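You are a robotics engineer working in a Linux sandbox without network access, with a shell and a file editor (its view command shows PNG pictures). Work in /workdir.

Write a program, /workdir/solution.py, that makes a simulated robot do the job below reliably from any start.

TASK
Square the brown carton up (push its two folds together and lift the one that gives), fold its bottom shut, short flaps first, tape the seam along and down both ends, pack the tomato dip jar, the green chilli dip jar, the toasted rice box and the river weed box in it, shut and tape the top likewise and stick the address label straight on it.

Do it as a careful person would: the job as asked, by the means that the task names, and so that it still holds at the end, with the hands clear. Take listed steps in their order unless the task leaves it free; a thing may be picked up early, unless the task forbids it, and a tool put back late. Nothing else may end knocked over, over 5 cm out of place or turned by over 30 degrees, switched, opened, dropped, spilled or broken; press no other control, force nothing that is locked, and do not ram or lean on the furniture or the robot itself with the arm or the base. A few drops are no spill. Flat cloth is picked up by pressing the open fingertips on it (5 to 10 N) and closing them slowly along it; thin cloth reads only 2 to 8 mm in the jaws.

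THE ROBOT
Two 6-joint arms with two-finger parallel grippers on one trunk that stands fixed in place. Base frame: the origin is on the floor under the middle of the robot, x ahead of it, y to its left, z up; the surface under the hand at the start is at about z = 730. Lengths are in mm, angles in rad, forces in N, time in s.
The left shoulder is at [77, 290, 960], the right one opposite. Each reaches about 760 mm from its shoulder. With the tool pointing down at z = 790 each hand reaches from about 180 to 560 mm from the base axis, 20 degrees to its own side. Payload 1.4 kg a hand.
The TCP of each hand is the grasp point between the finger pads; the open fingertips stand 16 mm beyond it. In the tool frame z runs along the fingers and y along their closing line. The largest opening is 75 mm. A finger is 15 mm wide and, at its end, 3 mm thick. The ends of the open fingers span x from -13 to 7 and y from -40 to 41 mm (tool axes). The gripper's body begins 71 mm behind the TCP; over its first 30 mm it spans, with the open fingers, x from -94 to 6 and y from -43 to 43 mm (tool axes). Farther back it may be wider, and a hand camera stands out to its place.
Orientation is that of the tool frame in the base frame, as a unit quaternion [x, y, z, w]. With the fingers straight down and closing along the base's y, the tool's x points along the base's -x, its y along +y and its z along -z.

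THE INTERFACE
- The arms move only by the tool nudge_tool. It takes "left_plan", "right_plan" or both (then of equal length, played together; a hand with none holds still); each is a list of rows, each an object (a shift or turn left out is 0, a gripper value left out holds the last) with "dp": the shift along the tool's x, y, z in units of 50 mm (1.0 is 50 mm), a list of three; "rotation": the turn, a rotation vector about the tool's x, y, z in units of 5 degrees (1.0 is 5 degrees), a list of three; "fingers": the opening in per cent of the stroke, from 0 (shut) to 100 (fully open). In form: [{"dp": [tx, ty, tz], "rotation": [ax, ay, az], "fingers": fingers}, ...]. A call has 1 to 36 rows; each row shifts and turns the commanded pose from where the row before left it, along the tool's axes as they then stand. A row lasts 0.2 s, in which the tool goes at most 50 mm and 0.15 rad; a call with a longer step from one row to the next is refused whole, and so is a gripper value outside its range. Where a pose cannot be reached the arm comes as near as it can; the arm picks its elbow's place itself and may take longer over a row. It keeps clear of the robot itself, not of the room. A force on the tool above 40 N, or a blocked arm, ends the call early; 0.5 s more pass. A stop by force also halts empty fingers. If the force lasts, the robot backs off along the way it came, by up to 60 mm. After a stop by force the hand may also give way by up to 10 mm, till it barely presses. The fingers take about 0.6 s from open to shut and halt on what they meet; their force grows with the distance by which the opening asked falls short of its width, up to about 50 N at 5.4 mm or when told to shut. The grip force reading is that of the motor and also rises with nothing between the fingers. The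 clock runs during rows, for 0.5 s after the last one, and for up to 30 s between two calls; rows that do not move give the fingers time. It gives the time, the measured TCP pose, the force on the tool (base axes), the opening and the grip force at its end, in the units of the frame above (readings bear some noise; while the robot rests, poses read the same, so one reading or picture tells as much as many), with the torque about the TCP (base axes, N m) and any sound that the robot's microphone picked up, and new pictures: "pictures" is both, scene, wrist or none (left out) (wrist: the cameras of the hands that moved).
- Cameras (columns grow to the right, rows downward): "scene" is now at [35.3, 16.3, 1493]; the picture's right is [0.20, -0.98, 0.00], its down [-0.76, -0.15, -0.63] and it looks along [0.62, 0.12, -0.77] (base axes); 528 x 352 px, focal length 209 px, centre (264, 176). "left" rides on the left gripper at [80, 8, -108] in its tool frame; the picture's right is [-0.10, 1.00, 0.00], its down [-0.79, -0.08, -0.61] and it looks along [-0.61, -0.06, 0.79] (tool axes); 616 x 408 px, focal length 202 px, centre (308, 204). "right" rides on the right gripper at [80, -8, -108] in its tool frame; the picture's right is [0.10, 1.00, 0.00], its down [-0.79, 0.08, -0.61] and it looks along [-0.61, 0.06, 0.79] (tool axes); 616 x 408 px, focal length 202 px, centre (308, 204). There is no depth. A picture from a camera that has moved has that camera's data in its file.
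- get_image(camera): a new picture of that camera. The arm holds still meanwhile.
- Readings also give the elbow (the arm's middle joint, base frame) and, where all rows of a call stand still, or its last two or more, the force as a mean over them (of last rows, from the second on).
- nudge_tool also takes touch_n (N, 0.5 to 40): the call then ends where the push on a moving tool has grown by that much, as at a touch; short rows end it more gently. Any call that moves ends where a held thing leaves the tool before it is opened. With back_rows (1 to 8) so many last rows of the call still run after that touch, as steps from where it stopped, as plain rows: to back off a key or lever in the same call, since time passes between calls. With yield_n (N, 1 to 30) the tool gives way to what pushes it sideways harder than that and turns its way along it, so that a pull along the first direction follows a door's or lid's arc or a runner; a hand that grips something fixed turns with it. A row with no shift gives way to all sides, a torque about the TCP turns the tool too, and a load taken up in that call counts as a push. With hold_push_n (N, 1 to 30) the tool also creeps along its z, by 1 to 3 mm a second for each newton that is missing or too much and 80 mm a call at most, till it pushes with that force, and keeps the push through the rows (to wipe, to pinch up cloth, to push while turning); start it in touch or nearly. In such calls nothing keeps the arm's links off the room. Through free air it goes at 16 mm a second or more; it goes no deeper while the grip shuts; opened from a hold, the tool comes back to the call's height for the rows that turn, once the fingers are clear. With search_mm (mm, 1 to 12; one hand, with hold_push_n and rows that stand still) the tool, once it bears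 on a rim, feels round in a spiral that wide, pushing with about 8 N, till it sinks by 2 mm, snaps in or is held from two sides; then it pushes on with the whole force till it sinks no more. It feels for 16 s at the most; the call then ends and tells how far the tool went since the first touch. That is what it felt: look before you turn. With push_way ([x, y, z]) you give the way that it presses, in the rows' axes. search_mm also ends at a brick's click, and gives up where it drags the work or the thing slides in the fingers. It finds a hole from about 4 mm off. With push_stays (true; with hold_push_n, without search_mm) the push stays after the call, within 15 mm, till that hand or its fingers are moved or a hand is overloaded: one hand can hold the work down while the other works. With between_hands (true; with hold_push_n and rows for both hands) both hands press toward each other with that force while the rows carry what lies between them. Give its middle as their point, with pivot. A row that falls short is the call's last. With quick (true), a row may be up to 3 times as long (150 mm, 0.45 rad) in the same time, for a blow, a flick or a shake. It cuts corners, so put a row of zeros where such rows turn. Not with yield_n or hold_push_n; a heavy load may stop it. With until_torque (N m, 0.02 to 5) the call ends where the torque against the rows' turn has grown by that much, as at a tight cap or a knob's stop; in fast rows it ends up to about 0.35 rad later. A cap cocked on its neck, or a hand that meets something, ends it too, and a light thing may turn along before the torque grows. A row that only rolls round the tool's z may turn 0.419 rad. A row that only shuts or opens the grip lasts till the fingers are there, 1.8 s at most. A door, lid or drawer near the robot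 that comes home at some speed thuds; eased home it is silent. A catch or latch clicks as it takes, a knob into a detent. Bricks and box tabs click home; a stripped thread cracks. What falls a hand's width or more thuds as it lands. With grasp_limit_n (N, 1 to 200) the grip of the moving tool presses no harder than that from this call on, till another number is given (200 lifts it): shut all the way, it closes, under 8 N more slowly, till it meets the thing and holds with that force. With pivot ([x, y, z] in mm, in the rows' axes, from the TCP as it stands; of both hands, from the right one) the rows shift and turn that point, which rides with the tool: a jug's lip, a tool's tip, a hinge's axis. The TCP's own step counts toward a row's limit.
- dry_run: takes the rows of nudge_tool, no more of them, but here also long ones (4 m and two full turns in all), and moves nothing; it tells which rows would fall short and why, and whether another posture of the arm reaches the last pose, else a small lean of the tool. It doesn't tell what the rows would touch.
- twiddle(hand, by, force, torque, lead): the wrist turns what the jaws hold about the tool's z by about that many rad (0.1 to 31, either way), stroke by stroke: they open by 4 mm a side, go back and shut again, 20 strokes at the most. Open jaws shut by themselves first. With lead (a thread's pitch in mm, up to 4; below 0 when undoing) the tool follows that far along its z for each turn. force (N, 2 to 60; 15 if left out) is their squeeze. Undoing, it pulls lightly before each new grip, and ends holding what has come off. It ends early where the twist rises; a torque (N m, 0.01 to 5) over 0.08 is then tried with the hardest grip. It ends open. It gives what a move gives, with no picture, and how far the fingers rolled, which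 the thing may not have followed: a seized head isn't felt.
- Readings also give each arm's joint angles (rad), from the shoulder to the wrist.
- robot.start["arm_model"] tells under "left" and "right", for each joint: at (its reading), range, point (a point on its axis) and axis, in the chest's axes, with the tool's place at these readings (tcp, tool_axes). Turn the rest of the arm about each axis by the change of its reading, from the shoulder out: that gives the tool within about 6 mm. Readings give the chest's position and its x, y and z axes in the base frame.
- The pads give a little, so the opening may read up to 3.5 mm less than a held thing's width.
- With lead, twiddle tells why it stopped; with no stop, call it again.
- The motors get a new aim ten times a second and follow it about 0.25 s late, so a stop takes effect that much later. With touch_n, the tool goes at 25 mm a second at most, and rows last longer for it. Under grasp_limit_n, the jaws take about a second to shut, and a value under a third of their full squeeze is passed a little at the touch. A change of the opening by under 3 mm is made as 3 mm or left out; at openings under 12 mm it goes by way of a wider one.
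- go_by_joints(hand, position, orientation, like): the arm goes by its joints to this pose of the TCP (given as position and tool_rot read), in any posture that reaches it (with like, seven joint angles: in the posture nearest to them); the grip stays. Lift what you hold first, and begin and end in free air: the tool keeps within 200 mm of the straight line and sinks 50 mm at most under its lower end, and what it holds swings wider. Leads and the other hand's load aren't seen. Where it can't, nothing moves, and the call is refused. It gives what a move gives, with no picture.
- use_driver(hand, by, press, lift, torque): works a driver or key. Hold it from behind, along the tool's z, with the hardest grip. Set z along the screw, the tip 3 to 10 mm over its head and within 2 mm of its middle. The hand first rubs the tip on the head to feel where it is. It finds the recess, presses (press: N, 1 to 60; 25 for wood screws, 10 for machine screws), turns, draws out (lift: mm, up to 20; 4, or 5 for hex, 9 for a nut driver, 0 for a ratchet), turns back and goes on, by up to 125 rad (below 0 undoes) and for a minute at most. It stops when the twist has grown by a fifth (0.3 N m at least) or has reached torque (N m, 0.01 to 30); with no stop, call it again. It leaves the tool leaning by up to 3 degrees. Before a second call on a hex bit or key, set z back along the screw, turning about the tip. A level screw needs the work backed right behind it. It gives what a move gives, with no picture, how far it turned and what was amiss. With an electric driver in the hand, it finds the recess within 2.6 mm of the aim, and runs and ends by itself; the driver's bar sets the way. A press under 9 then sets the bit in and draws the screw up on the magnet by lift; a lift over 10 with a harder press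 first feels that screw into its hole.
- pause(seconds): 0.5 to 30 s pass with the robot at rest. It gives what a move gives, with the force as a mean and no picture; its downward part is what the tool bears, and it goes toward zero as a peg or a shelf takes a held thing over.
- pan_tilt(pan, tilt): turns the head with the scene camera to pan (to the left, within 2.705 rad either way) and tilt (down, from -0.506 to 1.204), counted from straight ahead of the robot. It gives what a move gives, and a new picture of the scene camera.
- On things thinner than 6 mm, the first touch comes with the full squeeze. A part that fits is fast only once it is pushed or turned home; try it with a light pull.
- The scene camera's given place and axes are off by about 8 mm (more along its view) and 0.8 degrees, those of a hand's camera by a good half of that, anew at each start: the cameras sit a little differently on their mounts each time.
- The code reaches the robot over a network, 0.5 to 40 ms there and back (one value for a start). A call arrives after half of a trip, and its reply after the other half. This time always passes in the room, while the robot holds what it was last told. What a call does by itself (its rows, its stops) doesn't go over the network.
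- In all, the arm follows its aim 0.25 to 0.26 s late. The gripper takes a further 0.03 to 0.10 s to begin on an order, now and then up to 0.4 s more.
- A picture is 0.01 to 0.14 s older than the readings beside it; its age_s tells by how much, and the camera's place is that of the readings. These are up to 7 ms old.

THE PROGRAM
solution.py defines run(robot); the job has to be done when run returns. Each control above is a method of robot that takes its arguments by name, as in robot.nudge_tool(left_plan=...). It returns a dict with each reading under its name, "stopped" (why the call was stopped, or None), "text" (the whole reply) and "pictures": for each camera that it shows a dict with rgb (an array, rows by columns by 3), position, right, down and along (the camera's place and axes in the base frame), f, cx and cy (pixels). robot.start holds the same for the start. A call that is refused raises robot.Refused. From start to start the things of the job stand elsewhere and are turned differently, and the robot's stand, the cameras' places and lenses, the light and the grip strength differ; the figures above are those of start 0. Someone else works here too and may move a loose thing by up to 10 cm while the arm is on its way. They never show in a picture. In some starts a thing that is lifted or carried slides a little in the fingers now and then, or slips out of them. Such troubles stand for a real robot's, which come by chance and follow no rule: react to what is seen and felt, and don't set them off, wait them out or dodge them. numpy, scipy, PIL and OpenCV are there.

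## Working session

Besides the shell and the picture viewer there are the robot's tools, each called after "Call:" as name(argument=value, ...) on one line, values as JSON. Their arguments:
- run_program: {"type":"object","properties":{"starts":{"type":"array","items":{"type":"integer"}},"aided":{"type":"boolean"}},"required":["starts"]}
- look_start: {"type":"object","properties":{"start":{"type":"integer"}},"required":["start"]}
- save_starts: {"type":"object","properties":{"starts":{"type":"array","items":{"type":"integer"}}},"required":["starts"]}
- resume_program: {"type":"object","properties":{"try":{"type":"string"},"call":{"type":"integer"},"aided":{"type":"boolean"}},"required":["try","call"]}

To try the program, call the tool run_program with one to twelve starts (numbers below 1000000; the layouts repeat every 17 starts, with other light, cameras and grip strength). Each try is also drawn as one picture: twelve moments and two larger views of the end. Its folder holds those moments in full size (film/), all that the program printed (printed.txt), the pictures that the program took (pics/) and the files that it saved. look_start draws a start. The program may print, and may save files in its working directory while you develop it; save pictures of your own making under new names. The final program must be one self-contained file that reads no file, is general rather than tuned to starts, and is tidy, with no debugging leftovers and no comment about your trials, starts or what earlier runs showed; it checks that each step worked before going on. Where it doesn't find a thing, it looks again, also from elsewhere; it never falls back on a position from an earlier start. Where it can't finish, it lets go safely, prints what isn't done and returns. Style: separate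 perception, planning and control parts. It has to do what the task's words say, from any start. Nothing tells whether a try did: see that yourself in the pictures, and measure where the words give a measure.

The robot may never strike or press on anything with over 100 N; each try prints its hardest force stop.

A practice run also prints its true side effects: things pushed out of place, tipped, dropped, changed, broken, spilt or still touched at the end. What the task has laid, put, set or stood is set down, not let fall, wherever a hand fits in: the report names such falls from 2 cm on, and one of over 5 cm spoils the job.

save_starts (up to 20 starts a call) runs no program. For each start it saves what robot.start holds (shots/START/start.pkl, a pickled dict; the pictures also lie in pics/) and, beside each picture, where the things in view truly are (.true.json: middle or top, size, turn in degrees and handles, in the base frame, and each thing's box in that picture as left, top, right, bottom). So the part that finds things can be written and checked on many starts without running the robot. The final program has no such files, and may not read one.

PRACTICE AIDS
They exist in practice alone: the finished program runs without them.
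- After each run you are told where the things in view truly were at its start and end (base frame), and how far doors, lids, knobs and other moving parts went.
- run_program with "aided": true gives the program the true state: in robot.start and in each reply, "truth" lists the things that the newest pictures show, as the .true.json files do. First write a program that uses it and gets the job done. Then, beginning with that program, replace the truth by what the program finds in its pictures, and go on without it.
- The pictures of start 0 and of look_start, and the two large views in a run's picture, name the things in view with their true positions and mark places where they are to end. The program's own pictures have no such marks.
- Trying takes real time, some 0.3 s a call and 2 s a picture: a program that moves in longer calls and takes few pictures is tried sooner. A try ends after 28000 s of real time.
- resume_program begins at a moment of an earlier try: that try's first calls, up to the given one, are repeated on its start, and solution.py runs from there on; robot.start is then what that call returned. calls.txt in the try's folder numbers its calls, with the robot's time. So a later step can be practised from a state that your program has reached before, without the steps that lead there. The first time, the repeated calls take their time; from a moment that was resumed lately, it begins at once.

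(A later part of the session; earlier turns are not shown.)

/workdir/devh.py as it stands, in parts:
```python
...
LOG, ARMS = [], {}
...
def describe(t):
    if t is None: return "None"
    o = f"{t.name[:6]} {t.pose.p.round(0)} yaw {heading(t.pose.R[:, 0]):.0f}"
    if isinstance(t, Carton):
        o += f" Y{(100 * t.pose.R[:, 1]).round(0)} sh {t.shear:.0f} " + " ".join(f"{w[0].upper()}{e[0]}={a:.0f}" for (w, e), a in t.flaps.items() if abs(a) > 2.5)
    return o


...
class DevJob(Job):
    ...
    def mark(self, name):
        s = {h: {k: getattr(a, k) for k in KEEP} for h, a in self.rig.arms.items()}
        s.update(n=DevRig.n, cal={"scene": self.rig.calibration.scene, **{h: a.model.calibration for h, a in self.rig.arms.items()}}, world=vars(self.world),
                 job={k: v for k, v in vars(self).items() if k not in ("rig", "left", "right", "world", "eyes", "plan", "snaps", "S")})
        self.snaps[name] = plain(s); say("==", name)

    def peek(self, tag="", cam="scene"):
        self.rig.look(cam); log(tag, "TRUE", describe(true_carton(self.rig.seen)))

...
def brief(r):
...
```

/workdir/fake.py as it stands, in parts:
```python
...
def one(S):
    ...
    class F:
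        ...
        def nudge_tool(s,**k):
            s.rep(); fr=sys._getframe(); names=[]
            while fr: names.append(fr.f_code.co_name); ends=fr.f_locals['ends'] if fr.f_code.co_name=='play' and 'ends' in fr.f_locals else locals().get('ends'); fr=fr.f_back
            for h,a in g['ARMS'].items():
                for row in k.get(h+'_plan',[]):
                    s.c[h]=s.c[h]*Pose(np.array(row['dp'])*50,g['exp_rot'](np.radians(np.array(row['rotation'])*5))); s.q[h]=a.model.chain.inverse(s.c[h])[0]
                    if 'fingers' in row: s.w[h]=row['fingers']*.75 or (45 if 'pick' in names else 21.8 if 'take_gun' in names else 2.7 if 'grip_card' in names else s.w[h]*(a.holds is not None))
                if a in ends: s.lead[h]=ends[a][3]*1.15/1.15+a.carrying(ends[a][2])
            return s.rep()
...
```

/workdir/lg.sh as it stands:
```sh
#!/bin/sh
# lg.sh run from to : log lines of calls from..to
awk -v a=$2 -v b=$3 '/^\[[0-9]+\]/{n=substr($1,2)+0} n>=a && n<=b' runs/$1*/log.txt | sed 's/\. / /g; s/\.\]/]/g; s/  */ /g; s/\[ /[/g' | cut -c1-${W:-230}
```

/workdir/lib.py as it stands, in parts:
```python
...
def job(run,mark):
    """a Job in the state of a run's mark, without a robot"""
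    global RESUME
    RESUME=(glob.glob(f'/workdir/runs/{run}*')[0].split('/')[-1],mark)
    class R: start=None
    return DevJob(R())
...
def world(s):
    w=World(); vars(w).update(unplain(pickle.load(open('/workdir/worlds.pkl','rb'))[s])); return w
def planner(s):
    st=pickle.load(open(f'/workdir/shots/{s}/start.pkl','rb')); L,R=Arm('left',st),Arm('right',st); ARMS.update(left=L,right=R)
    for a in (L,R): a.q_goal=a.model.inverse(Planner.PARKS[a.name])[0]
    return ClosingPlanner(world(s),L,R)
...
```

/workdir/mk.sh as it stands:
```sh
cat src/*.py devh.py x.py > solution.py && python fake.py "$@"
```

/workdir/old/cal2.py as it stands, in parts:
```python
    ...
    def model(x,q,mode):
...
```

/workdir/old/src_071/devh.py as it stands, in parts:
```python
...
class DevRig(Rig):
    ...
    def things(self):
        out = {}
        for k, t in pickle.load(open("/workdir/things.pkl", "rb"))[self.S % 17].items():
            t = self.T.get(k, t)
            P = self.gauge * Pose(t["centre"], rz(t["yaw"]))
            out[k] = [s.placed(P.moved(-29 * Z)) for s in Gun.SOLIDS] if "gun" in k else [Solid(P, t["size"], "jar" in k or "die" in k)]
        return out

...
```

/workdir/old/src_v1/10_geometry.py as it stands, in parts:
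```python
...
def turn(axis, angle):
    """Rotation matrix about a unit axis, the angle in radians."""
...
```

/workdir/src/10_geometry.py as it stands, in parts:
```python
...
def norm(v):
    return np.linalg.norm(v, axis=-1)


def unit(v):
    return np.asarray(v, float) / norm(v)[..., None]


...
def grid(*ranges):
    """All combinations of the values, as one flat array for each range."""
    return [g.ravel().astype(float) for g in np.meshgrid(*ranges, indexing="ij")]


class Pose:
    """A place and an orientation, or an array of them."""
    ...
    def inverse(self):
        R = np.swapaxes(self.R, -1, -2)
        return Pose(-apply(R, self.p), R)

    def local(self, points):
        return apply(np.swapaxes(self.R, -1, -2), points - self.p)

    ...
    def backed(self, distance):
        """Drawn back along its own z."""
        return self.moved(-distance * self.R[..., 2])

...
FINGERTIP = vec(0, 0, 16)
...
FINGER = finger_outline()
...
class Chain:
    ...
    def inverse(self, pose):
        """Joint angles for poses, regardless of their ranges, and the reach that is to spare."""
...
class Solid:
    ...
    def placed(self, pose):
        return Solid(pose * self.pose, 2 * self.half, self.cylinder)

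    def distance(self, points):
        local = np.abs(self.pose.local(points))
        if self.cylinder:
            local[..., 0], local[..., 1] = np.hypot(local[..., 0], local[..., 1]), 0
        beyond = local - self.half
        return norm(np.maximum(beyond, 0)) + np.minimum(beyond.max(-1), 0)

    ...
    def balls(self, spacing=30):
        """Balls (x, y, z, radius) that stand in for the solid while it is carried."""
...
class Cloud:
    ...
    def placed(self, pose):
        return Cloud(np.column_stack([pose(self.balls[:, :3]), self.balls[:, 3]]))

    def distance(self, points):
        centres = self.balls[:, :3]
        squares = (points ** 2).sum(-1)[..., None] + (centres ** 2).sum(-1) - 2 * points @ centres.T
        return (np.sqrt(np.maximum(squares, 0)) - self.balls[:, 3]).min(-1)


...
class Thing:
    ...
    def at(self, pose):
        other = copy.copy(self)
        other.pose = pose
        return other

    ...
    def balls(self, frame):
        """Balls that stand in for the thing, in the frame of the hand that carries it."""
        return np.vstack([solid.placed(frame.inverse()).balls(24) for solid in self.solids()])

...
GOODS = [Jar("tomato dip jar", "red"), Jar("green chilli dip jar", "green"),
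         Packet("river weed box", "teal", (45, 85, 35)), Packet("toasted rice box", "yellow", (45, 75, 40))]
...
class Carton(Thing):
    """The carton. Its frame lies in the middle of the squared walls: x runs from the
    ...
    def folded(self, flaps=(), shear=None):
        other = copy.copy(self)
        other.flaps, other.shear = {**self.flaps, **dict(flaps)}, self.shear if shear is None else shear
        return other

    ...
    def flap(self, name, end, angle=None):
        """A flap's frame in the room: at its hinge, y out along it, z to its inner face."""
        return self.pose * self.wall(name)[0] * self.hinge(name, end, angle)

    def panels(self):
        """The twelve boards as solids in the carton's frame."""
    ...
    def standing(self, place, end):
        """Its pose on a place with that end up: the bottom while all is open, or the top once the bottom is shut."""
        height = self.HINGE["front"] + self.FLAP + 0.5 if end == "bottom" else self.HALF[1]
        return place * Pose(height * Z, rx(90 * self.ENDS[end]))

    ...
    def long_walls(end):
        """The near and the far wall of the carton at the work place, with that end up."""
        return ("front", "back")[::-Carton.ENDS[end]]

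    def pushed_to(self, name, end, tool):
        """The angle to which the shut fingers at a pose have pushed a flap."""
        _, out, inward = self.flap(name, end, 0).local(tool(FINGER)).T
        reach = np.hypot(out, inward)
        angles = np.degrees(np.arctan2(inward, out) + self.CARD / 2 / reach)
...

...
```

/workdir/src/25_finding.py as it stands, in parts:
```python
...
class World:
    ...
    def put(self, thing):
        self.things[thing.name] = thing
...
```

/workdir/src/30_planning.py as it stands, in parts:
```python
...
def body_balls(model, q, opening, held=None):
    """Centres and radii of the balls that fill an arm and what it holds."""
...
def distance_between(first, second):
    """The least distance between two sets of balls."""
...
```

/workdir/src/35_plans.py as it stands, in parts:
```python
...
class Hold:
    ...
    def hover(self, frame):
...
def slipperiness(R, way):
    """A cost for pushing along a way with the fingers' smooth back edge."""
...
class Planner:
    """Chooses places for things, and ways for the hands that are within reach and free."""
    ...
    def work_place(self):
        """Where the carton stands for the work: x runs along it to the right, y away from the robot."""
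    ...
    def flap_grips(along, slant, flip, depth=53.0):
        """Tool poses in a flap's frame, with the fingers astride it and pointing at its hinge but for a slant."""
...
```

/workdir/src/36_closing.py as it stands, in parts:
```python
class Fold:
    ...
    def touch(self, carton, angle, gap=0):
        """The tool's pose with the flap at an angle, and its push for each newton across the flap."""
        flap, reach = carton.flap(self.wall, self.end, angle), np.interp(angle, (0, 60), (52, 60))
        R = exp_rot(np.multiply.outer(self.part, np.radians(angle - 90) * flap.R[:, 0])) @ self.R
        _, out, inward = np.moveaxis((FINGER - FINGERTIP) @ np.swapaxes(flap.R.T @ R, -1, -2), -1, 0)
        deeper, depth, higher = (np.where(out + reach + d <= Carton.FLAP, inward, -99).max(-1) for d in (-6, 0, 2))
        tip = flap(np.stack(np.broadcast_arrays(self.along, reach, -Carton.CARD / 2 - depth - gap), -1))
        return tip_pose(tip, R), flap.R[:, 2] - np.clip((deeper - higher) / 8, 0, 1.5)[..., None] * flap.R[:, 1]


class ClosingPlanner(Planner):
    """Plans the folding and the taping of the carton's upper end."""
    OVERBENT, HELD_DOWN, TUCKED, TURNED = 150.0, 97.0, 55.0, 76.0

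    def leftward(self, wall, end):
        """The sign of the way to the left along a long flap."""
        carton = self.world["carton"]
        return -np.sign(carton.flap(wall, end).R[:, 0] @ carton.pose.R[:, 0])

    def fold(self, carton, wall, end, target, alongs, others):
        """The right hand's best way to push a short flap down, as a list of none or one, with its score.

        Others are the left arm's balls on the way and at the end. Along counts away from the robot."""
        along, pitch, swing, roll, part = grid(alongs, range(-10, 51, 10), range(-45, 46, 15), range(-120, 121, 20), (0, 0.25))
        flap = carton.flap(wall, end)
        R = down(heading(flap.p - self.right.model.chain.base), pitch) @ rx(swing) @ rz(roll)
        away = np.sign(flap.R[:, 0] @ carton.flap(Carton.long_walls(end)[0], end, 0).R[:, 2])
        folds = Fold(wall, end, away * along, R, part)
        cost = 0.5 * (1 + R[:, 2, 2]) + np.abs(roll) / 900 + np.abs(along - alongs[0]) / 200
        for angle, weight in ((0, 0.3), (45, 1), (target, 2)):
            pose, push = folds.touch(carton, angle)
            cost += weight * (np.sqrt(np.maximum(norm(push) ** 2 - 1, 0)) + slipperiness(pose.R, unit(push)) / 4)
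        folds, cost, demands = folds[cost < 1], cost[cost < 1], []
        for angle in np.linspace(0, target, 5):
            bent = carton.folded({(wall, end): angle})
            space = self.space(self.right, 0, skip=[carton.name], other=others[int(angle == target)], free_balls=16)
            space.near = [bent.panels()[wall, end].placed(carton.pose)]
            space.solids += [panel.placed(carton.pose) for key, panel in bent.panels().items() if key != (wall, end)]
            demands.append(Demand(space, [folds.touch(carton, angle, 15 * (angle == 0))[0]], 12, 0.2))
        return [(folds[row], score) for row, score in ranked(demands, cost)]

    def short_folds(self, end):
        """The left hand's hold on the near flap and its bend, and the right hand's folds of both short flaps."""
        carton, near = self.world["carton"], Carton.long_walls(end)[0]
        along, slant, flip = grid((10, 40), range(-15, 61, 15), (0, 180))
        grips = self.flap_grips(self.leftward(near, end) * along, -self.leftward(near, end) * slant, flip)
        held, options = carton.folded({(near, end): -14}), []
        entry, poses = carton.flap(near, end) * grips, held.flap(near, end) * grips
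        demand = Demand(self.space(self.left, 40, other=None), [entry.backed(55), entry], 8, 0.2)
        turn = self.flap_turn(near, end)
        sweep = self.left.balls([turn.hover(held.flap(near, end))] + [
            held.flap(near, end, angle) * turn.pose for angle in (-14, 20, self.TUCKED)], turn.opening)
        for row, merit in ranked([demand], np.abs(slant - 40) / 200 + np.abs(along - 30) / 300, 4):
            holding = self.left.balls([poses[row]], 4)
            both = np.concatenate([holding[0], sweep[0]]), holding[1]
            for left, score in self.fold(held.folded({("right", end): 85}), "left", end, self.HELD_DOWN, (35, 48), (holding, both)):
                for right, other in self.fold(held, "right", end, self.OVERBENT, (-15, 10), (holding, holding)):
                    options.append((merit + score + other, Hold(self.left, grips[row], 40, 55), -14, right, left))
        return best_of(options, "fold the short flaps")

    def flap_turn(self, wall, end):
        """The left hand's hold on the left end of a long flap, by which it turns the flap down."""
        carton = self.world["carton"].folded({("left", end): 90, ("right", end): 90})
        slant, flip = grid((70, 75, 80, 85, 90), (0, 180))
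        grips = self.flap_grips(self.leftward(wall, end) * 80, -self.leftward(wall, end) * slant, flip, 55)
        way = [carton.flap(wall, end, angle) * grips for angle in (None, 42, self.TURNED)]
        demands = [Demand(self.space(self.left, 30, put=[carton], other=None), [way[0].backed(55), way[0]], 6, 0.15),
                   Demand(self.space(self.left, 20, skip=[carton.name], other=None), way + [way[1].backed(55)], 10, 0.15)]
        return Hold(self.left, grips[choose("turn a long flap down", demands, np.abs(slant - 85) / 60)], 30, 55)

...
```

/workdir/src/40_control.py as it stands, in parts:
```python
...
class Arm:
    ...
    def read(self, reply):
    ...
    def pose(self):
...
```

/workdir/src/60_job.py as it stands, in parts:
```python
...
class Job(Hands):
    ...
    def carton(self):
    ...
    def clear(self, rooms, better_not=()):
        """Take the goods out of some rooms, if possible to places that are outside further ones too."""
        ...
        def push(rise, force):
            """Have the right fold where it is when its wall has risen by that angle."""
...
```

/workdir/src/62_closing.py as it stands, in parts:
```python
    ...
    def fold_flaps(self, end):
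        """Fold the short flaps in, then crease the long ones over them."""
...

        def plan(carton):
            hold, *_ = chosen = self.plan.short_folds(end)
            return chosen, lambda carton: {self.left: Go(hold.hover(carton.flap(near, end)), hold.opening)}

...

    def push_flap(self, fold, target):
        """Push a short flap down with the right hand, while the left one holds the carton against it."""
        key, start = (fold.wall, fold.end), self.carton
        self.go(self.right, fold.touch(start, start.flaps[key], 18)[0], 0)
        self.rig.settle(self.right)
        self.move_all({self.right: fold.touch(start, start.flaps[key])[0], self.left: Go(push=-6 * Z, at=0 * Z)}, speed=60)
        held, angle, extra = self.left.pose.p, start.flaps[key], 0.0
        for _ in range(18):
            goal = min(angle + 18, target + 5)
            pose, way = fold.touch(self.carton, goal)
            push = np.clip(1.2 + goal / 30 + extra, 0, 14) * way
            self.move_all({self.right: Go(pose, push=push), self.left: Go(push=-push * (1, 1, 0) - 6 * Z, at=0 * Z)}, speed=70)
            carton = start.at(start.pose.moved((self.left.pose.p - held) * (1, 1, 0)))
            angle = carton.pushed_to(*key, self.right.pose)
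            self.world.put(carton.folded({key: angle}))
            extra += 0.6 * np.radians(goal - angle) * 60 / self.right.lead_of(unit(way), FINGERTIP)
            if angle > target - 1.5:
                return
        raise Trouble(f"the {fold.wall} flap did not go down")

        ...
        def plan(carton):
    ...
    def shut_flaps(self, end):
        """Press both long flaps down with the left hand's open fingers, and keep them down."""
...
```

```bash
cd /workdir && cat > t.py <<'E'
from lib import *
P=planner(5); place=P.work_place()
for g in GOODS: del P.world.things[g.name]
L,R=P.left,P.right
def detail(carton,fo,target,other):
    o=[]
    for a in np.linspace(0,target,5):
        bent=carton.folded({(fo.wall,fo.end):a}); pose,push=fo.touch(carton,a); q,m=R.model.inverse(pose); cen,rad=body_balls(R.model,q,0)
        d={k:(p.placed(carton.pose).distance(cen)-rad)[16*(k==(fo.wall,fo.end)):] for k,p in bent.panels().items()}; k=min(d,key=lambda k:d[k].min())
        o.append(f"{a:.0f}: m{m:.2f} {k[0][0]}{k[1][0]}#{d[k].argmin()} {d[k].min():.0f} L{distance_between((cen,rad),other):.0f} sl{np.sqrt(max(0,push@push-1)):.1f} nx{unit(push)@pose.R[:,0]:.1f}")
    return ' | '.join(o)
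for end in ('bottom','top'):
    c=Carton(Pose(),88); c=c.at(c.standing(place,end))
    if end=='top': c=c.folded({(w,'bottom'):90 for w in Carton.HINGE})
    P.world.put(c); near,far=Carton.long_walls(end); print(end)
    lw=P.leftward(far,end); held=c.folded({(far,end):-14}); turn=P.flap_turn(far,end)
    sweep=L.balls([turn.hover(held.flap(far,end))]+[held.flap(far,end,a)*turn.pose for a in (-14,20,50)],30)
    park=L.balls([Planner.PARKS['left']],0)
    r=P.fold(held,'right',end,150,(15,0,-15),(park,park)); print(brief(r),detail(held,r[0][0],150,park))
    r=P.fold(held,'left',end,97,(-35,-48),(park,sweep)); print('sweep',brief(r),detail(held,r[0][0],97,park))
    for al,sl in ((10,15),(40,15),(40,30),(40,45),(60,45),(60,60),(0,45),(-30,45)):
        g=P.flap_grips(lw*al,-lw*sl,180); p=held.flap(far,end)*g; b=L.balls([p],4)
        print(al,sl,round(float(L.model.inverse(p)[1]),2),round(float(L.model.inverse((c.flap(far,end)*g).backed(55))[1]),2),'L',brief(P.fold(held,'left',end,97,(-35,-48),(b,b))),'R',brief(P.fold(held,'right',end,150,(15,0,-15),(b,b))))
E
python t.py | cut -c1-330
```

```text
bottomTraceback (most recent call last):
  File "/workdir/t.py", line 19, in <module>
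    r=P.fold(held,'right',end,150,(15,0,-15),(park,park)); print(brief(r),detail(held,r[0][0],150,park))
                                                                          ~~~~~~^^^^^^^^^^^^^^^^^^^^^^^
  File "/workdir/t.py", line 10, in detail
    o.append(f"{a:.0f}: m{m:.2f} {k[0][0]}{k[1][0]}#{d[k].argmin()} {d[k].min():.0f} L{distance_between((cen,rad),other):.0f} sl{np.sqrt(max(0,push@push-1)):.1f} nx{unit(push)@pose.R[:,0]:.1f}")
                                                                                      ^^^^^^^^^^^^^^^^^^^^^^^^^^^^^^^^^^^^^^^
TypeError: unsupported format string passed to numpy.ndarray.__format__
```

```bash
cd /workdir && sed -i 's/L{distance_between((cen,rad),other):.0f}/L{distance_between((cen,rad),other).min():.0f}/' t.py && python t.py | cut -c1-330
```

```text
bottom
Fold(right -15.0 z[ 24.  53. -81.] x[ 10. -85. -52.] 0.0) -0.3190432096560505 0: m0.31 rb#1 16 L500 sl0.3 nx-0.5 | 38: m0.48 rb#2 25 L473 sl0.0 nx-0.3 | 75: m0.67 fb#41 14 L460 sl0.0 nx0.3 | 112: m0.67 fb#46 3 L461 sl0.0 nx0.8 | 150: m0.63 rb#5 6 L474 sl0.0 nx0.9
sweep Fold(left -35.0 z[  1.  31. -95.] x[-84. -51. -17.] 0.25) 0.6694193056468826 0: m0.36 lb#5 13 L388 sl0.0 nx0.0 | 24: m0.34 lb#5 19 L402 sl0.0 nx0.1 | 48: m0.34 fb#21 25 L416 sl0.0 nx0.1 | 73: m0.37 fb#29 19 L429 sl0.0 nx0.2 | 97: m0.41 fb#39 9 L439 sl0.0 nx0.2
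10 15 -1.77 -1.7 L Fold(left -35.0 z[-13.  51. -85.] x[-31. -84. -45.] 0.0) -0.3439451929195512 R Fold(right -15.0 z[ 24.  53. -81.] x[ 10. -85. -52.] 0.0) -0.3190432096560505
40 15 -1.44 -1.37 L Fold(left -35.0 z[ 29.  18. -94.] x[-80. -49. -34.] 0.0) 0.02019888334388721 R Fold(right -15.0 z[ 24.  53. -81.] x[ 10. -85. -52.] 0.0) -0.3190432096560505
40 30 -0.67 -0.45 L Fold(left -35.0 z[ 29.  18. -94.] x[-80. -49. -34.] 0.0) 0.02019888334388721 R Fold(right -15.0 z[ 24.  53. -81.] x[ 10. -85. -52.] 0.0) -0.3190432096560505
40 45 0.12 0.5 L Fold(left -35.0 z[  1.  31. -95.] x[-61. -75. -25.] 0.0) 0.6926080597381076 R Fold(right -15.0 z[ 24.  53. -81.] x[ 10. -85. -52.] 0.0) -0.3190432096560505
60 45 0.34 0.7 L Fold(left -35.0 z[  1.  31. -95.] x[-61. -75. -25.] 0.0) 0.6926080597381076 R Fold(right -15.0 z[ 24.  53. -81.] x[ 10. -85. -52.] 0.0) -0.3190432096560505
60 60 1.1 0.86 L Fold(left -35.0 z[ 15.   9. -98.] x[-61. -77. -16.] 0.0) 0.6940960887375311 R Fold(right -15.0 z[ 24.  53. -81.] x[ 10. -85. -52.] 0.0) -0.3190432096560505
0 45 -0.31 0.08 L Fold(left -35.0 z[  1.  31. -95.] x[-84. -51. -17.] 0.0) 0.2531058123649724 R Fold(right -15.0 z[ 24.  53. -81.] x[ 10. -85. -52.] 0.0) -0.3190432096560505
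-30 45 -0.64 -0.25 L Fold(left -35.0 z[ 29.  18. -94.] x[-80. -49. -34.] 0.0) 0.02019888334388721 R Fold(right -15.0 z[ 24.  53. -81.] x[ 10. -85. -52.] 0.0) -0.3190432096560505
top
Fold(right -15.0 z[ 14.  28. -95.] x[ 32. -92. -22.] 0.0) 0.019401484430845883 0: m0.28 rt#1 14 L494 sl0.9 nx-0.5 | 38: m0.37 rt#1 28 L465 sl0.0 nx-0.6 | 75: m0.43 bt#41 32 L451 sl0.1 nx0.0 | 112: m0.43 bt#41 20 L454 sl0.0 nx0.6 | 150: m0.39 rt#5 15 L467 sl0.0 nx0.9
sweep Fold(left -35.0 z[  1.  31. -95.] x[-84. -51. -17.] 0.25) 0.9442803814675148 0: m0.68 lt#5 13 L389 sl0.1 nx-0.0 | 24: m0.65 lt#5 19 L403 sl0.0 nx-0.0 | 48: m0.63 lt#5 26 L417 sl0.0 nx0.1 | 73: m0.63 bt#29 23 L431 sl0.0 nx0.1 | 97: m0.65 bt#39 13 L443 sl0.0 nx0.2
10 15 -1.43 -1.27 L Fold(left -35.0 z[ 15.  39. -91.] x[-56. -72. -40.] 0.25) -0.021510157249626252 R Fold(right -15.0 z[ 14.  28. -95.] x[ 32. -92. -22.] 0.0) 0.019401484430845883
40 15 -1.09 -0.93 L Fold(left -35.0 z[ 29.  18. -94.] x[-80. -49. -34.] 0.0) 0.10575025058432595 R Fold(right -15.0 z[ 14.  28. -95.] x[ 32. -92. -22.] 0.0) 0.019401484430845883
40 30 -0.31 0.01 L Fold(left -35.0 z[-13.  51. -85.] x[-61. -72. -33.] 0.0) 0.33345540858131695 R Fold(right -15.0 z[ 14.  28. -95.] x[ 32. -92. -22.] 0.0) 0.019401484430845883
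40 45 0.47 0.95 L Fold(left -35.0 z[-13.  51. -85.] x[-84. -51. -17.] 0.25) 0.8280104185928795 R Fold(right -15.0 z[ 14.  28. -95.] x[ 32. -92. -22.] 0.0) 0.019401484430845883
60 45 0.69 1.08 L Fold(left -35.0 z[-13.  51. -85.] x[-84. -51. -17.] 0.25) 0.8280104185928795 R Fold(right -15.0 z[ 14.  28. -95.] x[ 32. -92. -22.] 0.0) 0.019401484430845883
60 60 0.96 0.67 L Fold(left -35.0 z[  1.  31. -95.] x[-84. -51. -17.] 0.25) 0.9442803814675148 R Fold(right -15.0 z[ 14.  28. -95.] x[ 32. -92. -22.] 0.0) 0.019401484430845883
0 45 0.02 0.5 L Fold(left -35.0 z[-13.  51. -85.] x[-61. -72. -33.] 0.0) 0.4627148296724457 R Fold(right -15.0 z[ 14.  28. -95.] x[ 32. -92. -22.] 0.0) 0.019401484430845883
-30 45 -0.32 0.16 L Fold(left -35.0 z[ 29.  18. -94.] x[-80. -49. -34.] 0.0) 0.19547750528652857 R Fold(right -15.0 z[ 10.  51. -85.] x[  1. -86. -52.] 0.0) -0.1564130453089725
```

```bash
cd /workdir && python - <<'E'
p='src/36_closing.py'; s=open(p).read()
s=s.replace("cost += weight * (np.sqrt(np.maximum(norm(push) ** 2 - 1, 0)) + slipperiness(pose.R, unit(push)) / 4)","cost += weight * np.sqrt(np.maximum(norm(push) ** 2 - 1, 0))")
s=s.replace("""            pose, push = folds.touch(carton, angle)
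""","""            push = folds.touch(carton, angle)[1]
""")
s=s.replace("((0, 0.3), (45, 1), (target, 2))","((0, 0.2), (45, 1), (target, 2))")
s=s.replace('''"""The left hand's hold on the near flap and its bend''','''"""The left hand's hold on the far flap and its bend''')
a=s.index("    def short_folds"); b=s.index("    def flap_turn")
t=s[a:b].replace("near = self.world[\"carton\"], Carton.long_walls(end)[0]","near = self.world[\"carton\"], Carton.long_walls(end)[1]").replace("near","far")
t=t.replace("grid((10, 40), range(-15, 61, 15), (0, 180))","grid((40, 55), (35, 45, 55), (0, 180))").replace("np.abs(slant - 40) / 200 + np.abs(along - 30) / 300, 4","np.abs(slant - 45) / 200 + along / 300, 2")
t=t.replace("(35, 48)","(-30, -40)").replace("(-15, 10)","(15, 0, -15)")
s=s[:a]+t+s[b:]
s=s.replace("OVERBENT, HELD_DOWN, TUCKED, TURNED = 150.0, 97.0, 55.0, 76.0","OVERBENT, HELD_DOWN, TUCKED, TURNED = 150.0, 97.0, 48.0, 76.0")
s=s.replace("grid((70, 75, 80, 85, 90), (0, 180))","grid(range(60, 91, 5), (0, 180))")
open(p,'w').write(s)
p='src/62_closing.py'; s=open(p).read()
a=s.index("        def plan(carton):"); b=s.index("    def push_flap")
t=s[a:b].replace("near","NEAR").replace("far","near").replace("NEAR","far")
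s=s[:a]+t+s[b:]
open(p,'w').write(s)
E
cat > t.py <<'E'
from lib import *
for s in (5,0):
  P=planner(s); place=P.work_place()
  for g in GOODS: del P.world.things[g.name]
  for end in ('bottom','top'):
    c=Carton(Pose(),88); c=c.at(c.standing(place,end))
    if end=='top': c=c.folded({(w,'bottom'):90 for w in Carton.HINGE})
    P.world.put(c); LOG.clear()
    for f in (lambda:P.short_folds(end),lambda:P.flap_turn(Carton.long_walls(end)[0],end)):
        try: f()
        except Trouble as e: print(e)
    print('\n'.join(LOG)); LOG.clear()
E
python t.py
cat > x.py <<'E'
RESUME=('076_start*','upend')
def main(j):
    L,R=j.left,j.right
    mv=j.rig.play
    def spy(steps,options):
        mv(steps,options)
        if L.holds or R.push.any() or L.push.any(): j.peek()
    j.rig.play=spy
    j.fold_flaps('bottom'); j.mark('folded')
    j.shut_flaps('bottom'); j.mark('shut')
E
./mk.sh 5
```

```text
[0] plan flap_turn 0.0s Hold(left <[-80.  55.   0.] x[  -9. -100.    0.] z[100.  -9.   0.]> 30)
[0] plan short_folds 1.6s Hold(left <[-40.  53.   0.] x[-57. -82.   0.] z[ 82. -57.   0.]> 40) -14 Fold(right -15.0 z[ 34.   4. -94.] x[-56.  81. -17.] 0.0) Fold(left -30.0 z[ 15.   9. -98.] x[-97. -19. -16.] 0.0)
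[0] plan flap_turn 0.0s Hold(left <[80. 55.  0.] x[   9. -100.    0.] z[-100.   -9.    0.]> 30)
[0] plan flap_turn 0.0s Hold(left <[-80.  55.   0.] x[-34. -94.   0.] z[ 94. -34.   0.]> 30)
[0] plan short_folds 1.6s Hold(left <[-40.  53.   0.] x[-57. -82.   0.] z[ 82. -57.   0.]> 40) -14 Fold(right -15.0 z[ 14.  28. -95.] x[ 32. -92. -22.] 0.0) Fold(left -30.0 z[-13.  51. -85.] x[-84. -51. -17.] 0.25)
[0] plan flap_turn 0.0s Hold(left <[80. 55.  0.] x[ 26. -97.   0.] z[-97. -26.   0.]> 30)
[0] plan flap_turn 0.0s Hold(left <[-80.  55.   0.] x[-26. -97.   0.] z[ 97. -26.   0.]> 30)
[0] plan short_folds 1.7s Hold(left <[-40.  53.   0.] x[-71. -71.   0.] z[ 71. -71.   0.]> 40) -14 Fold(right -15.0 z[ 30.  29. -91.] x[-64.  77.   4.] 0.0) Fold(left -40.0 z[ -0.  31. -95.] x[-82. -54. -17.] 0.0)
[0] plan flap_turn 0.0s Hold(left <[80. 55.  0.] x[ 26. -97.   0.] z[-97. -26.   0.]> 30)
[0] plan flap_turn 0.0s Hold(left <[-80.  55.   0.] x[-34. -94.   0.] z[ 94. -34.   0.]> 30)
[0] plan short_folds 1.1s Hold(left <[-40.  53.   0.] x[-71. -71.   0.] z[ 71. -71.   0.]> 40) -14 Fold(right -15.0 z[ 14.  28. -95.] x[-62.  77.  13.] 0.0) Fold(left -40.0 z[ -0.  31. -95.] x[-82. -54. -17.] 0.0)
[0] plan flap_turn 0.0s Hold(left <[80. 55.  0.] x[ 34. -94.   0.] z[-94. -34.   0.]> 30)
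5 2s [239] !! Trouble('the right flap did not go down') fold_flaps:2330 push_flap:2362
```

```bash
cd /workdir && grep -v TRUE /tmp/fk/log5.txt | sed 's/\. / /g; s/\.\]/]/g; s/  */ /g; s/\[ /[/g' | cut -c1-200 | sed -n '8,24p'
```

```text
[198] L [551 -95 948] lag[-1 1 -3] p[-0 -0 -3] F[1 -1 -0] w2.7
[200] R [589 -262 949] lag[0 -0 0] w0.0
[202] L [552 -96 953] lag[-2 2 -8] p[-0 -0 -6] F[1 -1 -0] w2.7 R [579 -247 950] lag[0 -0 0] w0.0
[204] L [551 -95 952] lag[-2 1 -7] p[1 -1 -6] F[1 -1 -0] w2.7 R [569 -233 952] lag[-0 0 0] p[-1 1 -0] F[-0 1 -0] w0.0
[206] L [551 -95 952] lag[-2 1 -7] p[1 -2 -6] F[1 -1 -0] w2.7 R [560 -219 950] lag[-1 1 -0] p[-1 2 -1] F[-0 1 -0] w0.0
[208] L [551 -95 952] lag[-2 1 -7] p[1 -2 -6] F[1 -1 -0] w2.7 R [551 -205 942] lag[-1 0 -1] p[-1 2 -2] F[-0 1 -0] w0.0
[210] L [551 -95 952] lag[-2 1 -7] p[1 -1 -6] F[1 -1 -0] w2.7 R [544 -194 929] lag[-1 0 -2] p[-1 1 -3] F[-0 1 -0] w0.0
[212] L [552 -96 953] lag[-2 2 -8] p[0 -0 -6] F[1 -1 -0] w2.7 R [541 -189 911] lag[-1 -0 -2] p[-0 0 -4] F[-0 1 -0] w0.0
[214] L [552 -96 953] lag[-3 2 -8] p[-0 1 -6] F[1 -1 -0] w2.7 R [540 -188 897] lag[-1 -1 -3] p[0 -1 -5] F[-0 1 -0] w0.0
[216] L [553 -97 954] lag[-3 3 -9] p[-1 2 -6] F[1 -1 -0] w2.7 R [541 -188 885] lag[0 -2 -3] p[1 -2 -5] F[-0 1 -0] w0.0
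[218] L [553 -97 955] lag[-4 4 -10] p[-2 4 -6] F[1 -1 -0] w2.7 R [541 -187 879] lag[1 -4 -3] p[2 -4 -5] F[-0 1 -0] w0.0
[220] L [554 -98 956] lag[-4 4 -11] p[-3 5 -6] F[1 -1 -0] w2.7 R [539 -184 880] lag[2 -5 -4] p[3 -5 -6] F[-0 1 -0] w0.0
[222] L [554 -99 957] lag[-4 5 -12] p[-4 6 -6] F[1 -1 -0] w2.7 R [540 -185 881] lag[2 -7 -5] p[4 -6 -8] F[-0 1 -0] w0.0
[224] L [554 -99 958] lag[-5 5 -13] p[-4 6 -6] F[1 -1 -0] w2.7 R [540 -184 882] lag[2 -8 -6] p[4 -6 -9] F[-0 1 -0] w0.0
[226] L [554 -100 958] lag[-5 6 -13] p[-5 7 -6] F[1 -1 -0] w2.7 R [541 -184 883] lag[2 -9 -7] p[5 -7 -11] F[-0 1 -0] w0.0
[228] L [554 -100 958] lag[-5 6 -13] p[-5 7 -6] F[1 -1 -0] w2.7 R [541 -185 883] lag[1 -9 -8] p[5 -7 -11] F[-0 1 -0] w0.0
[230] L [554 -100 958] lag[-5 6 -13] p[-5 7 -6] F[1 -1 -0] w2.7 R [541 -185 883] lag[2 -9 -7] p[5 -7 -11] F[-0 1 -0] w0.0
```

```bash
cd /workdir && sed -i 's|s.lead\[h\]=ends\[a\]\[3\]\*1.15/1.15+a.carrying(ends\[a\]\[2\])|s.lead[h]=(ends[a][3]+a.carrying(ends[a][2]))/1.13|' fake.py && ./mk.sh 5
```

```text
5 2s [239] !! Trouble('the right flap did not go down') fold_flaps:2330 push_flap:2362
```

```bash
cd /workdir && grep -v TRUE /tmp/fk/log5.txt | sed 's/\. / /g; s/\.\]/]/g; s/  */ /g; s/\[ /[/g' | cut -c1-200 | sed -n '14,22p'; cat > t.py <<'E'
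from lib import *
j=job('076_start5','upend'); P=j.plan; c=j.carton
hold,bend,r,l=P.short_folds('bottom'); print(describe(c),brief(r))
for a in range(0,160,15):
    p,w=r.touch(c,a); print(a,round(c.pushed_to('right','bottom',p)),p(FINGERTIP),w)
E
python t.py
```

```text
[210] L [549 -94 945] lag[0 -0 1] p[1 -1 -6] F[1 -1 -0] w2.7 R [541 -192 919] lag[1 -0 1] p[-1 1 -3] F[-0 1 -0] w0.0
[212] L [550 -94 945] lag[-0 -0 0] p[-0 0 -6] F[1 -1 -0] w2.7 R [539 -189 899] lag[1 0 1] p[0 -0 -4] F[-0 1 -0] w0.0
[214] L [550 -93 945] lag[-0 -1 0] p[-1 1 -6] F[1 -1 -0] w2.7 R [540 -191 883] lag[1 1 1] p[1 -1 -4] F[-0 1 -0] w0.0
[216] L [550 -93 945] lag[-1 -1 0] p[-2 3 -6] F[1 -1 -0] w2.7 R [540 -189 876] lag[0 0 1] p[2 -3 -4] F[-0 1 -0] w0.0
[218] L [550 -93 945] lag[-1 -1 0] p[-3 4 -6] F[1 -1 -0] w2.7 R [537 -185 875] lag[0 0 1] p[3 -4 -4] F[-0 1 -0] w0.0
[220] L [550 -93 945] lag[-1 -0 0] p[-3 5 -6] F[1 -1 -0] w2.7 R [538 -186 876] lag[0 0 1] p[3 -5 -6] F[-0 1 -0] w0.0
[222] L [550 -93 945] lag[-1 -0 -0] p[-4 6 -6] F[1 -1 -0] w2.7 R [538 -186 876] lag[0 -0 0] p[4 -6 -7] F[-0 1 -0] w0.0
[224] L [550 -94 945] lag[-1 -0 -0] p[-5 7 -6] F[1 -1 -0] w2.7 R [538 -186 876] lag[0 -0 0] p[5 -7 -8] F[-0 1 -0] w0.0
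[226] L [550 -94 945] lag[-1 -0 -0] p[-5 8 -6] F[1 -1 -0] w2.7 R [538 -186 876] lag[0 -0 0] p[5 -8 -9] F[-0 1 -0] w0.0
carton [ 489. -158.  855.] yaw -51 Y[  -1.    0. -100.] sh 85 Ft=3 Rt=-3 Bb=-8 Fold(right -15.0 z[ 30.  29. -91.] x[-63.  77.   4.] 0.0)
0 0 [ 578.  -246.2  950.3] [-0.6  0.8  0. ]
15 15 [ 569.9 -234.   952.6] [-0.5  0.8 -0.3]
30 30 [ 561.6 -221.3  950.9] [-0.5  0.7 -0.5]
45 45 [ 553.3 -209.   944.5] [-0.4  0.6 -0.7]
60 60 [ 546.1 -198.2  933.8] [-0.3  0.4 -0.9]
75 75 [ 541.6 -191.7  918.6] [-0.2  0.2 -1. ]
90 90 [ 539.7 -189.   902.3] [-0.  0. -1.]
105 105 [ 539.7 -189.2  889.9] [ 0.1 -0.2 -1. ]
120 120 [ 541.2 -191.5  877.3] [ 0.3 -0.4 -0.9]
135 118 [ 538.2 -187.   876.3] [ 0.4 -0.6 -0.7]
150 118 [ 532.8 -179.   871.1] [ 0.5 -0.7 -0.5]
```

```bash
cd /workdir && python - <<'E'
p='src/36_closing.py'; s=open(p).read()
s=s.replace('''        for angle, weight in ((0, 0.2), (45, 1), (target, 2)):
            push = folds.touch(carton, angle)[1]
            cost += weight * np.sqrt(np.maximum(norm(push) ** 2 - 1, 0))
''','''        for angle, weight in ((0, 0.01), (45, 0.1), (target, 0.3)):
            corners = carton.flap(wall, end, angle).local(folds.touch(carton, angle)[0][:, None](FINGER[:4]))
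            cost -= weight * (corners[..., 2].max(1) + Carton.CARD / 2)
''')
open(p,'w').write(s)
E
python t.py | head -1; ./mk.sh 5
```

```text
carton [ 489. -158.  855.] yaw -51 Y[  -1.    0. -100.] sh 85 Ft=3 Rt=-3 Bb=-8 Fold(right -15.0 z[ 30.  29. -91.] x[ 35. -92. -18.] 0.0)
5 2s ok calls 289
```

Call:
resume_program(try="076_start5", call=191, aided=true)

```text
start 5: the program ran to its end; ended at 251 s after 55 calls; force stops 0; side effects: carton back bottom is still touched; carton right bottom is still touched; picture: runs/077_start5/film.png
truly, at the start (base frame, mm): brown carton middle [442.0, -131.0, 732.0], turned -83.0 degrees; tomato dip jar middle [474.0, 133.0, 763.0], turned -75.0 degrees; brown carton inside top [400.0, -136.0, 808.0], turned -83.0 degrees; green chilli dip jar middle [381.0, 132.0, 763.0], turned -157.0 degrees; toasted rice box middle [627.0, 25.0, 750.0], turned 73.0 degrees; river weed box middle [582.0, 121.0, 747.0], turned -123.0 degrees; address label middle [736.0, 132.0, 805.0], turned -97.0 degrees; brown carton left bottom flap middle [356.0, -112.0, 738.0], turned to 0.0 degrees (shut 90.0, open 0.0); brown carton front bottom flap middle [356.0, -142.0, 732.0], turned to 0.0 degrees (shut 90.0, open 0.0); brown carton left wall middle [438.0, -101.0, 738.0], turned to 2.0 degrees (shut 90.0, open 0.0); brown carton back bottom flap middle [376.0, -291.0, 741.0], turned to 0.0 degrees (shut 90.0, open 0.0); black die middle [516.0, 440.0, 742.0], turned -90.0 degrees; brass die middle [516.0, 360.0, 742.0], turned -90.0 degrees; brown carton back wall middle [461.0, -280.0, 741.0], turned to 178.0 degrees (shut 90.0, open 0.0); brown carton left top flap middle [520.0, -91.0, 738.0], turned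 to 0.0 degrees (shut 90.0, open 0.0); brown carton front top flap middle [528.0, -120.0, 732.0], turned to 0.0 degrees (shut 90.0, open 0.0)
truly, at the end (base frame, mm): brown carton middle [412.0, -109.0, 854.0], turned -51.0 degrees; tomato dip jar middle [464.0, 170.0, 763.0], turned -75.0 degrees; brown carton inside top [471.0, -60.0, 896.0], turned -51.0 degrees; green chilli dip jar middle [381.0, 132.0, 763.0], turned -157.0 degrees; toasted rice box middle [627.0, 25.0, 750.0], turned 73.0 degrees; river weed box middle [582.0, 121.0, 747.0], turned -123.0 degrees; address label middle [736.0, 132.0, 805.0], turned -97.0 degrees; brown carton right bottom flap middle [554.0, -182.0, 933.0], turned to 23.8 degrees (shut 90.0, open 0.0); brown carton back bottom flap middle [572.0, -112.0, 939.0], turned to -15.9 degrees (shut 90.0, open 0.0); brown carton right wall middle [553.0, -197.0, 854.0], turned to 46.3 degrees (shut 90.0, open 0.0); brown carton back wall middle [564.0, -119.0, 854.0], turned to 133.7 degrees (shut 90.0, open 0.0); brown carton left bottom flap middle [422.0, -30.0, 936.0], turned to 0.0 degrees (shut 90.0, open 0.0); brown carton front bottom flap middle [411.0, -109.0, 940.0], turned to 0.0 degrees (shut 90.0, open 0.0); brown carton right top flap middle [553.0, -197.0, 771.0], turned to 0.0 degrees (shut 90.0, open 0.0); brown carton left wall middle [422.0, -30.0, 854.0], turned to 46.3 degrees (shut 90.0, open 0.0); brown carton back top flap middle [563.0, -119.0, 768.0], turned to 1.5 degrees (shut 90.0, open 0.0)
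truly, parts that move: brown carton left bottom flap turns from 90 (shut) to 0 (open) degrees: 0 at the start, 0 to 0 on the way, 0 at the end; brown carton front bottom flap turns from 90 (shut) to 0 (open) degrees: 0 at the start, -1.7 to 1.5 on the way, 0 at the end; brown carton left wall turns from 90 (shut) to 0 (open) degrees: 2 at the start, 2 to 135 on the way, 46.3 at the end; brown carton back bottom flap turns from 90 (shut) to 0 (open) degrees: 0 at the start, -27 to 0.3 on the way, -15.9 at the end; brown carton back wall turns from 90 (shut) to 0 (open) degrees: 178 at the start, 45 to 178 on the way, 133.7 at the end; brown carton left top flap turns from 90 (shut) to 0 (open) degrees: 0 at the start, 0 to 0 on the way, 0 at the end; brown carton front top flap turns from 90 (shut) to 0 (open) degrees: 0 at the start, -0.2 to 4.2 on the way, -0.2 at the end; brown carton back top flap turns from 90 (shut) to 0 (open) degrees: 0 at the start, -2.7 to 1.8 on the way, 1.5 at the end
[246] !! Trouble('the right flap did not go down') fold_flaps:2330 push_flap:2362
calls 246
```

```bash
cd /workdir && W=200 ./lg.sh 077 192 226
```

```text
[192] R [131 -565 975] lag[1 -1 10] w29.6
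[194] L [521 -58 976] lag[0 -1 1] w39.6
[196] find ['left'] carton [489 -161 853] yaw -51 Y[-1 0 -100] sh 86 Bb=-9 | moved [-0 -3 -2] | TRUE carton [496 -159 854] yaw -51 Y[0 0 -100] sh 85 Bb=-8
[197] L [522 -60 977] lag[-0 1 -2] w39.6
[198] L [522 -60 979] lag[-1 1 -4] w39.6
[199] L [520 -59 972] lag[1 -0 3] w39.6
[200] L [521 -58 972] lag[1 -1 3] w39.6
[201] L [544 -94 945] lag[1 -3 -2] w39.6
[202] L [545 -95 946] lag[-0 -3 -2] w2.6
[203] L [550 -91 946] lag[-3 -4 -4] p[-0 -0 -3] F[-3 1 2] w2.6
[204] TRUE carton [496 -159 854] yaw -51 Y[-1 -0 -100] sh 85 Bb=-13
[205] R [600 -283 948] lag[-1 1 -1] w0.0
[206] TRUE carton [497 -159 855] yaw -51 Y[-1 -0 -100] sh 85 Bb=-13
[207] R [599 -281 947] lag[-0 -1 0] w0.0
[208] TRUE carton [497 -159 855] yaw -51 Y[-1 -0 -100] sh 85 Bb=-13
[209] L [552 -92 950] lag[-4 -3 -8] p[-0 -0 -6] F[0 0 7] w2.6 R [588 -266 944] lag[1 0 3] w0.0
[210] TRUE carton [494 -156 855] yaw -51 Y[-1 -0 -100] sh 84 Bb=-13
[211] L [550 -94 949] lag[-2 -1 -6] p[1 -1 -6] F[-1 1 6] w2.6 R [568 -238 946] lag[4 -4 8] p[-1 1 -1] F[3 -1 2] w0.0
[212] TRUE carton [475 -112 854] yaw -51 Y[-0 -0 -100] sh 65 Rb=5 Bb=-14
[213] L [548 -95 949] lag[0 -0 -6] p[1 -1 -6] F[-1 1 6] w2.6 R [560 -222 947] lag[-7 4 -1] p[-1 1 -1] F[-0 -2 1] w0.0
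[214] TRUE carton [469 -94 854] yaw -52 Y[-0 -0 -100] sh 58 Rb=11 Bb=-14
[215] L [548 -95 950] lag[-0 -0 -7] p[1 -1 -6] F[2 -1 7] w2.6 R [560 -213 947] lag[-16 5 -9] p[-1 1 -2] F[5 -2 4] w0.0
[216] TRUE carton [469 -94 854] yaw -53 Y[0 -0 -100] sh 58 Rb=18 Bb=-14
[217] L [547 -96 948] lag[1 1 -5] p[1 -2 -6] F[-1 2 9] w2.6 R [546 -204 936] lag[-5 -0 -2] p[-1 2 -3] F[-0 -2 2] w0.0
[218] TRUE carton [467 -85 854] yaw -53 Y[-0 -0 -100] sh 55 Rb=25 Bb=-14 Bt=-3
[219] L [549 -94 949] lag[-1 -1 -6] p[0 -0 -6] F[2 0 7] w2.6 R [530 -207 914] lag[4 9 2] p[-0 0 -5] F[2 -4 6] w0.0
[220] TRUE carton [468 -66 854] yaw -52 Y[-0 -0 -100] sh 48 Rb=23 Bb=-15
[221] L [552 -92 948] lag[-5 -3 -5] p[-0 0 -6] F[-3 3 6] w2.8 R [539 -202 913] lag[-5 8 -16] p[0 -0 -5] F[0 -3 13] w0.0
[222] TRUE carton [472 -60 854] yaw -51 Y[-0 0 -100] sh 46 Rb=23 Bb=-15
[223] L [553 -92 950] lag[-5 -3 -7] p[-0 0 -6] F[-0 2 6] w2.8 R [540 -202 913] lag[-2 11 -17] p[0 -0 -7] F[-1 -3 13] w0.0
[224] TRUE carton [472 -60 854] yaw -51 Y[-0 0 -100] sh 46 Rb=23 Bb=-15
[225] L [553 -92 950] lag[-5 -3 -7] p[-0 0 -6] F[-0 1 7] w2.8 R [540 -202 914] lag[-1 10 -17] p[0 -0 -8] F[1 -4 14] w0.0
[226] TRUE carton [472 -60 854] yaw -51 Y[-0 -0 -100] sh 46 Rb=23 Bb=-15
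```

```bash
cd /workdir && python - <<'E'
p='src/36_closing.py'; s=open(p).read()
s=s.replace("(15, 0, -15)","(54, 46, 38)").replace("np.abs(along - alongs[0]) / 200","np.abs(along - alongs[0]) / 40").replace("-14","self.SPREAD").replace("(0, 60), (52, 60)","(0, 60), (56, 60)")
s=s.replace("OVERBENT, HELD_DOWN, TUCKED, TURNED = 150.0,","SPREAD, OVERBENT, HELD_DOWN, TUCKED, TURNED = -20.0, 150.0,").replace("(-30, -40)","(-30, -38)")
s=s.replace("folds[cost < 1], cost[cost < 1]","folds[cost < 1.3], cost[cost < 1.3]")
open(p,'w').write(s)
E
cat > t.py <<'E'
from lib import *
def detail(P,carton,fo,target):
    o=[]; R=P.right
    for a in np.linspace(0,target,5):
        bent=carton.folded({(fo.wall,fo.end):a}); pose,push=fo.touch(carton,a); q,m=R.model.inverse(pose); cen,rad=body_balls(R.model,q,0)
        d={k:(p.placed(carton.pose).distance(cen)-rad)[16*(k==(fo.wall,fo.end)):] for k,p in bent.panels().items()}; k=min(d,key=lambda k:d[k].min())
        o.append(f"{a:.0f}: m{m:.2f} {k[0][0]}{k[1][0]}#{d[k].argmin()} {d[k].min():.0f} sl{np.sqrt(max(0,push@push-1)):.1f}")
    return ' | '.join(o)
for s in (5,0):
  P=planner(s); place=P.work_place()
  for g in GOODS: del P.world.things[g.name]
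  for end in ('bottom','top'):
    c=Carton(Pose(),88); c=c.at(c.standing(place,end))
    if end=='top': c=c.folded({(w,'bottom'):90 for w in Carton.HINGE})
    P.world.put(c); h,b,r,l=P.short_folds(end); c=c.folded({(Carton.long_walls(end)[1],end):b}); print(brief([r,l])); print('   ',detail(P,c,r,150)); print('   ',detail(P,c,l,97))
E
python t.py; ./mk.sh 5
```

```text
Fold(right -54.0 z[ 64.   7. -77.] x[-65.  58. -49.] 0.25) Fold(left -30.0 z[  1.  31. -95.] x[-84. -51. -17.] 0.0)
    0: m0.31 rb#5 10 sl0.0 | 38: m0.81 rb#5 19 sl0.0 | 75: m1.01 fb#48 22 sl0.0 | 112: m0.81 lb#48 10 sl0.0 | 150: m0.71 fb#44 14 sl0.0
    0: m0.29 lb#5 13 sl0.5 | 24: m0.25 lb#5 18 sl0.0 | 48: m0.26 lb#5 24 sl0.0 | 73: m0.32 fb#29 23 sl0.0 | 97: m0.41 fb#39 14 sl0.0
Fold(right -54.0 z[ 30.  29. -91.] x[ 35. -92. -18.] 0.0) Fold(left -30.0 z[  1.  31. -95.] x[-84. -51. -17.] 0.25)
    0: m0.32 rt#1 14 sl1.0 | 38: m0.41 rt#2 26 sl0.0 | 75: m0.47 ft#2 23 sl0.2 | 112: m0.47 fw#2 17 sl0.0 | 150: m0.43 fw#19 15 sl0.0
    0: m0.66 lt#5 17 sl0.1 | 24: m0.64 lt#5 21 sl0.0 | 48: m0.62 lt#5 26 sl0.0 | 73: m0.62 bt#29 27 sl0.0 | 97: m0.64 bt#39 18 sl0.0
Fold(right -54.0 z[ 37.  55. -75.] x[ 19. -84. -51.] 0.25) Fold(left -30.0 z[-15.  50. -85.] x[-82. -54. -17.] 0.25)
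    0: m0.36 rb#2 18 sl0.0 | 38: m0.70 rb#2 22 sl0.0 | 75: m0.73 bb#2 21 sl0.0 | 112: m0.70 bw#2 14 sl0.0 | 150: m0.62 fb#44 13 sl0.0
    0: m0.33 lb#5 15 sl0.3 | 24: m0.30 lb#5 19 sl0.0 | 48: m0.28 lb#5 23 sl0.0 | 73: m0.28 fb#39 23 sl0.0 | 97: m0.31 fb#40 16 sl0.0
Fold(right -54.0 z[ 30.  29. -91.] x[ 36. -92. -18.] 0.0) Fold(left -30.0 z[ -0.  31. -95.] x[-82. -54. -17.] 0.0)
    0: m0.32 rt#1 14 sl1.0 | 38: m0.42 rt#2 26 sl0.0 | 75: m0.48 ft#2 23 sl0.2 | 112: m0.48 fw#2 17 sl0.0 | 150: m0.44 fw#19 15 sl0.0
    0: m0.61 lt#5 13 sl0.5 | 24: m0.58 lt#5 18 sl0.0 | 48: m0.59 lt#5 24 sl0.0 | 73: m0.64 bt#29 28 sl0.0 | 97: m0.72 bt#39 20 sl0.0
5 2s ok calls 289
```

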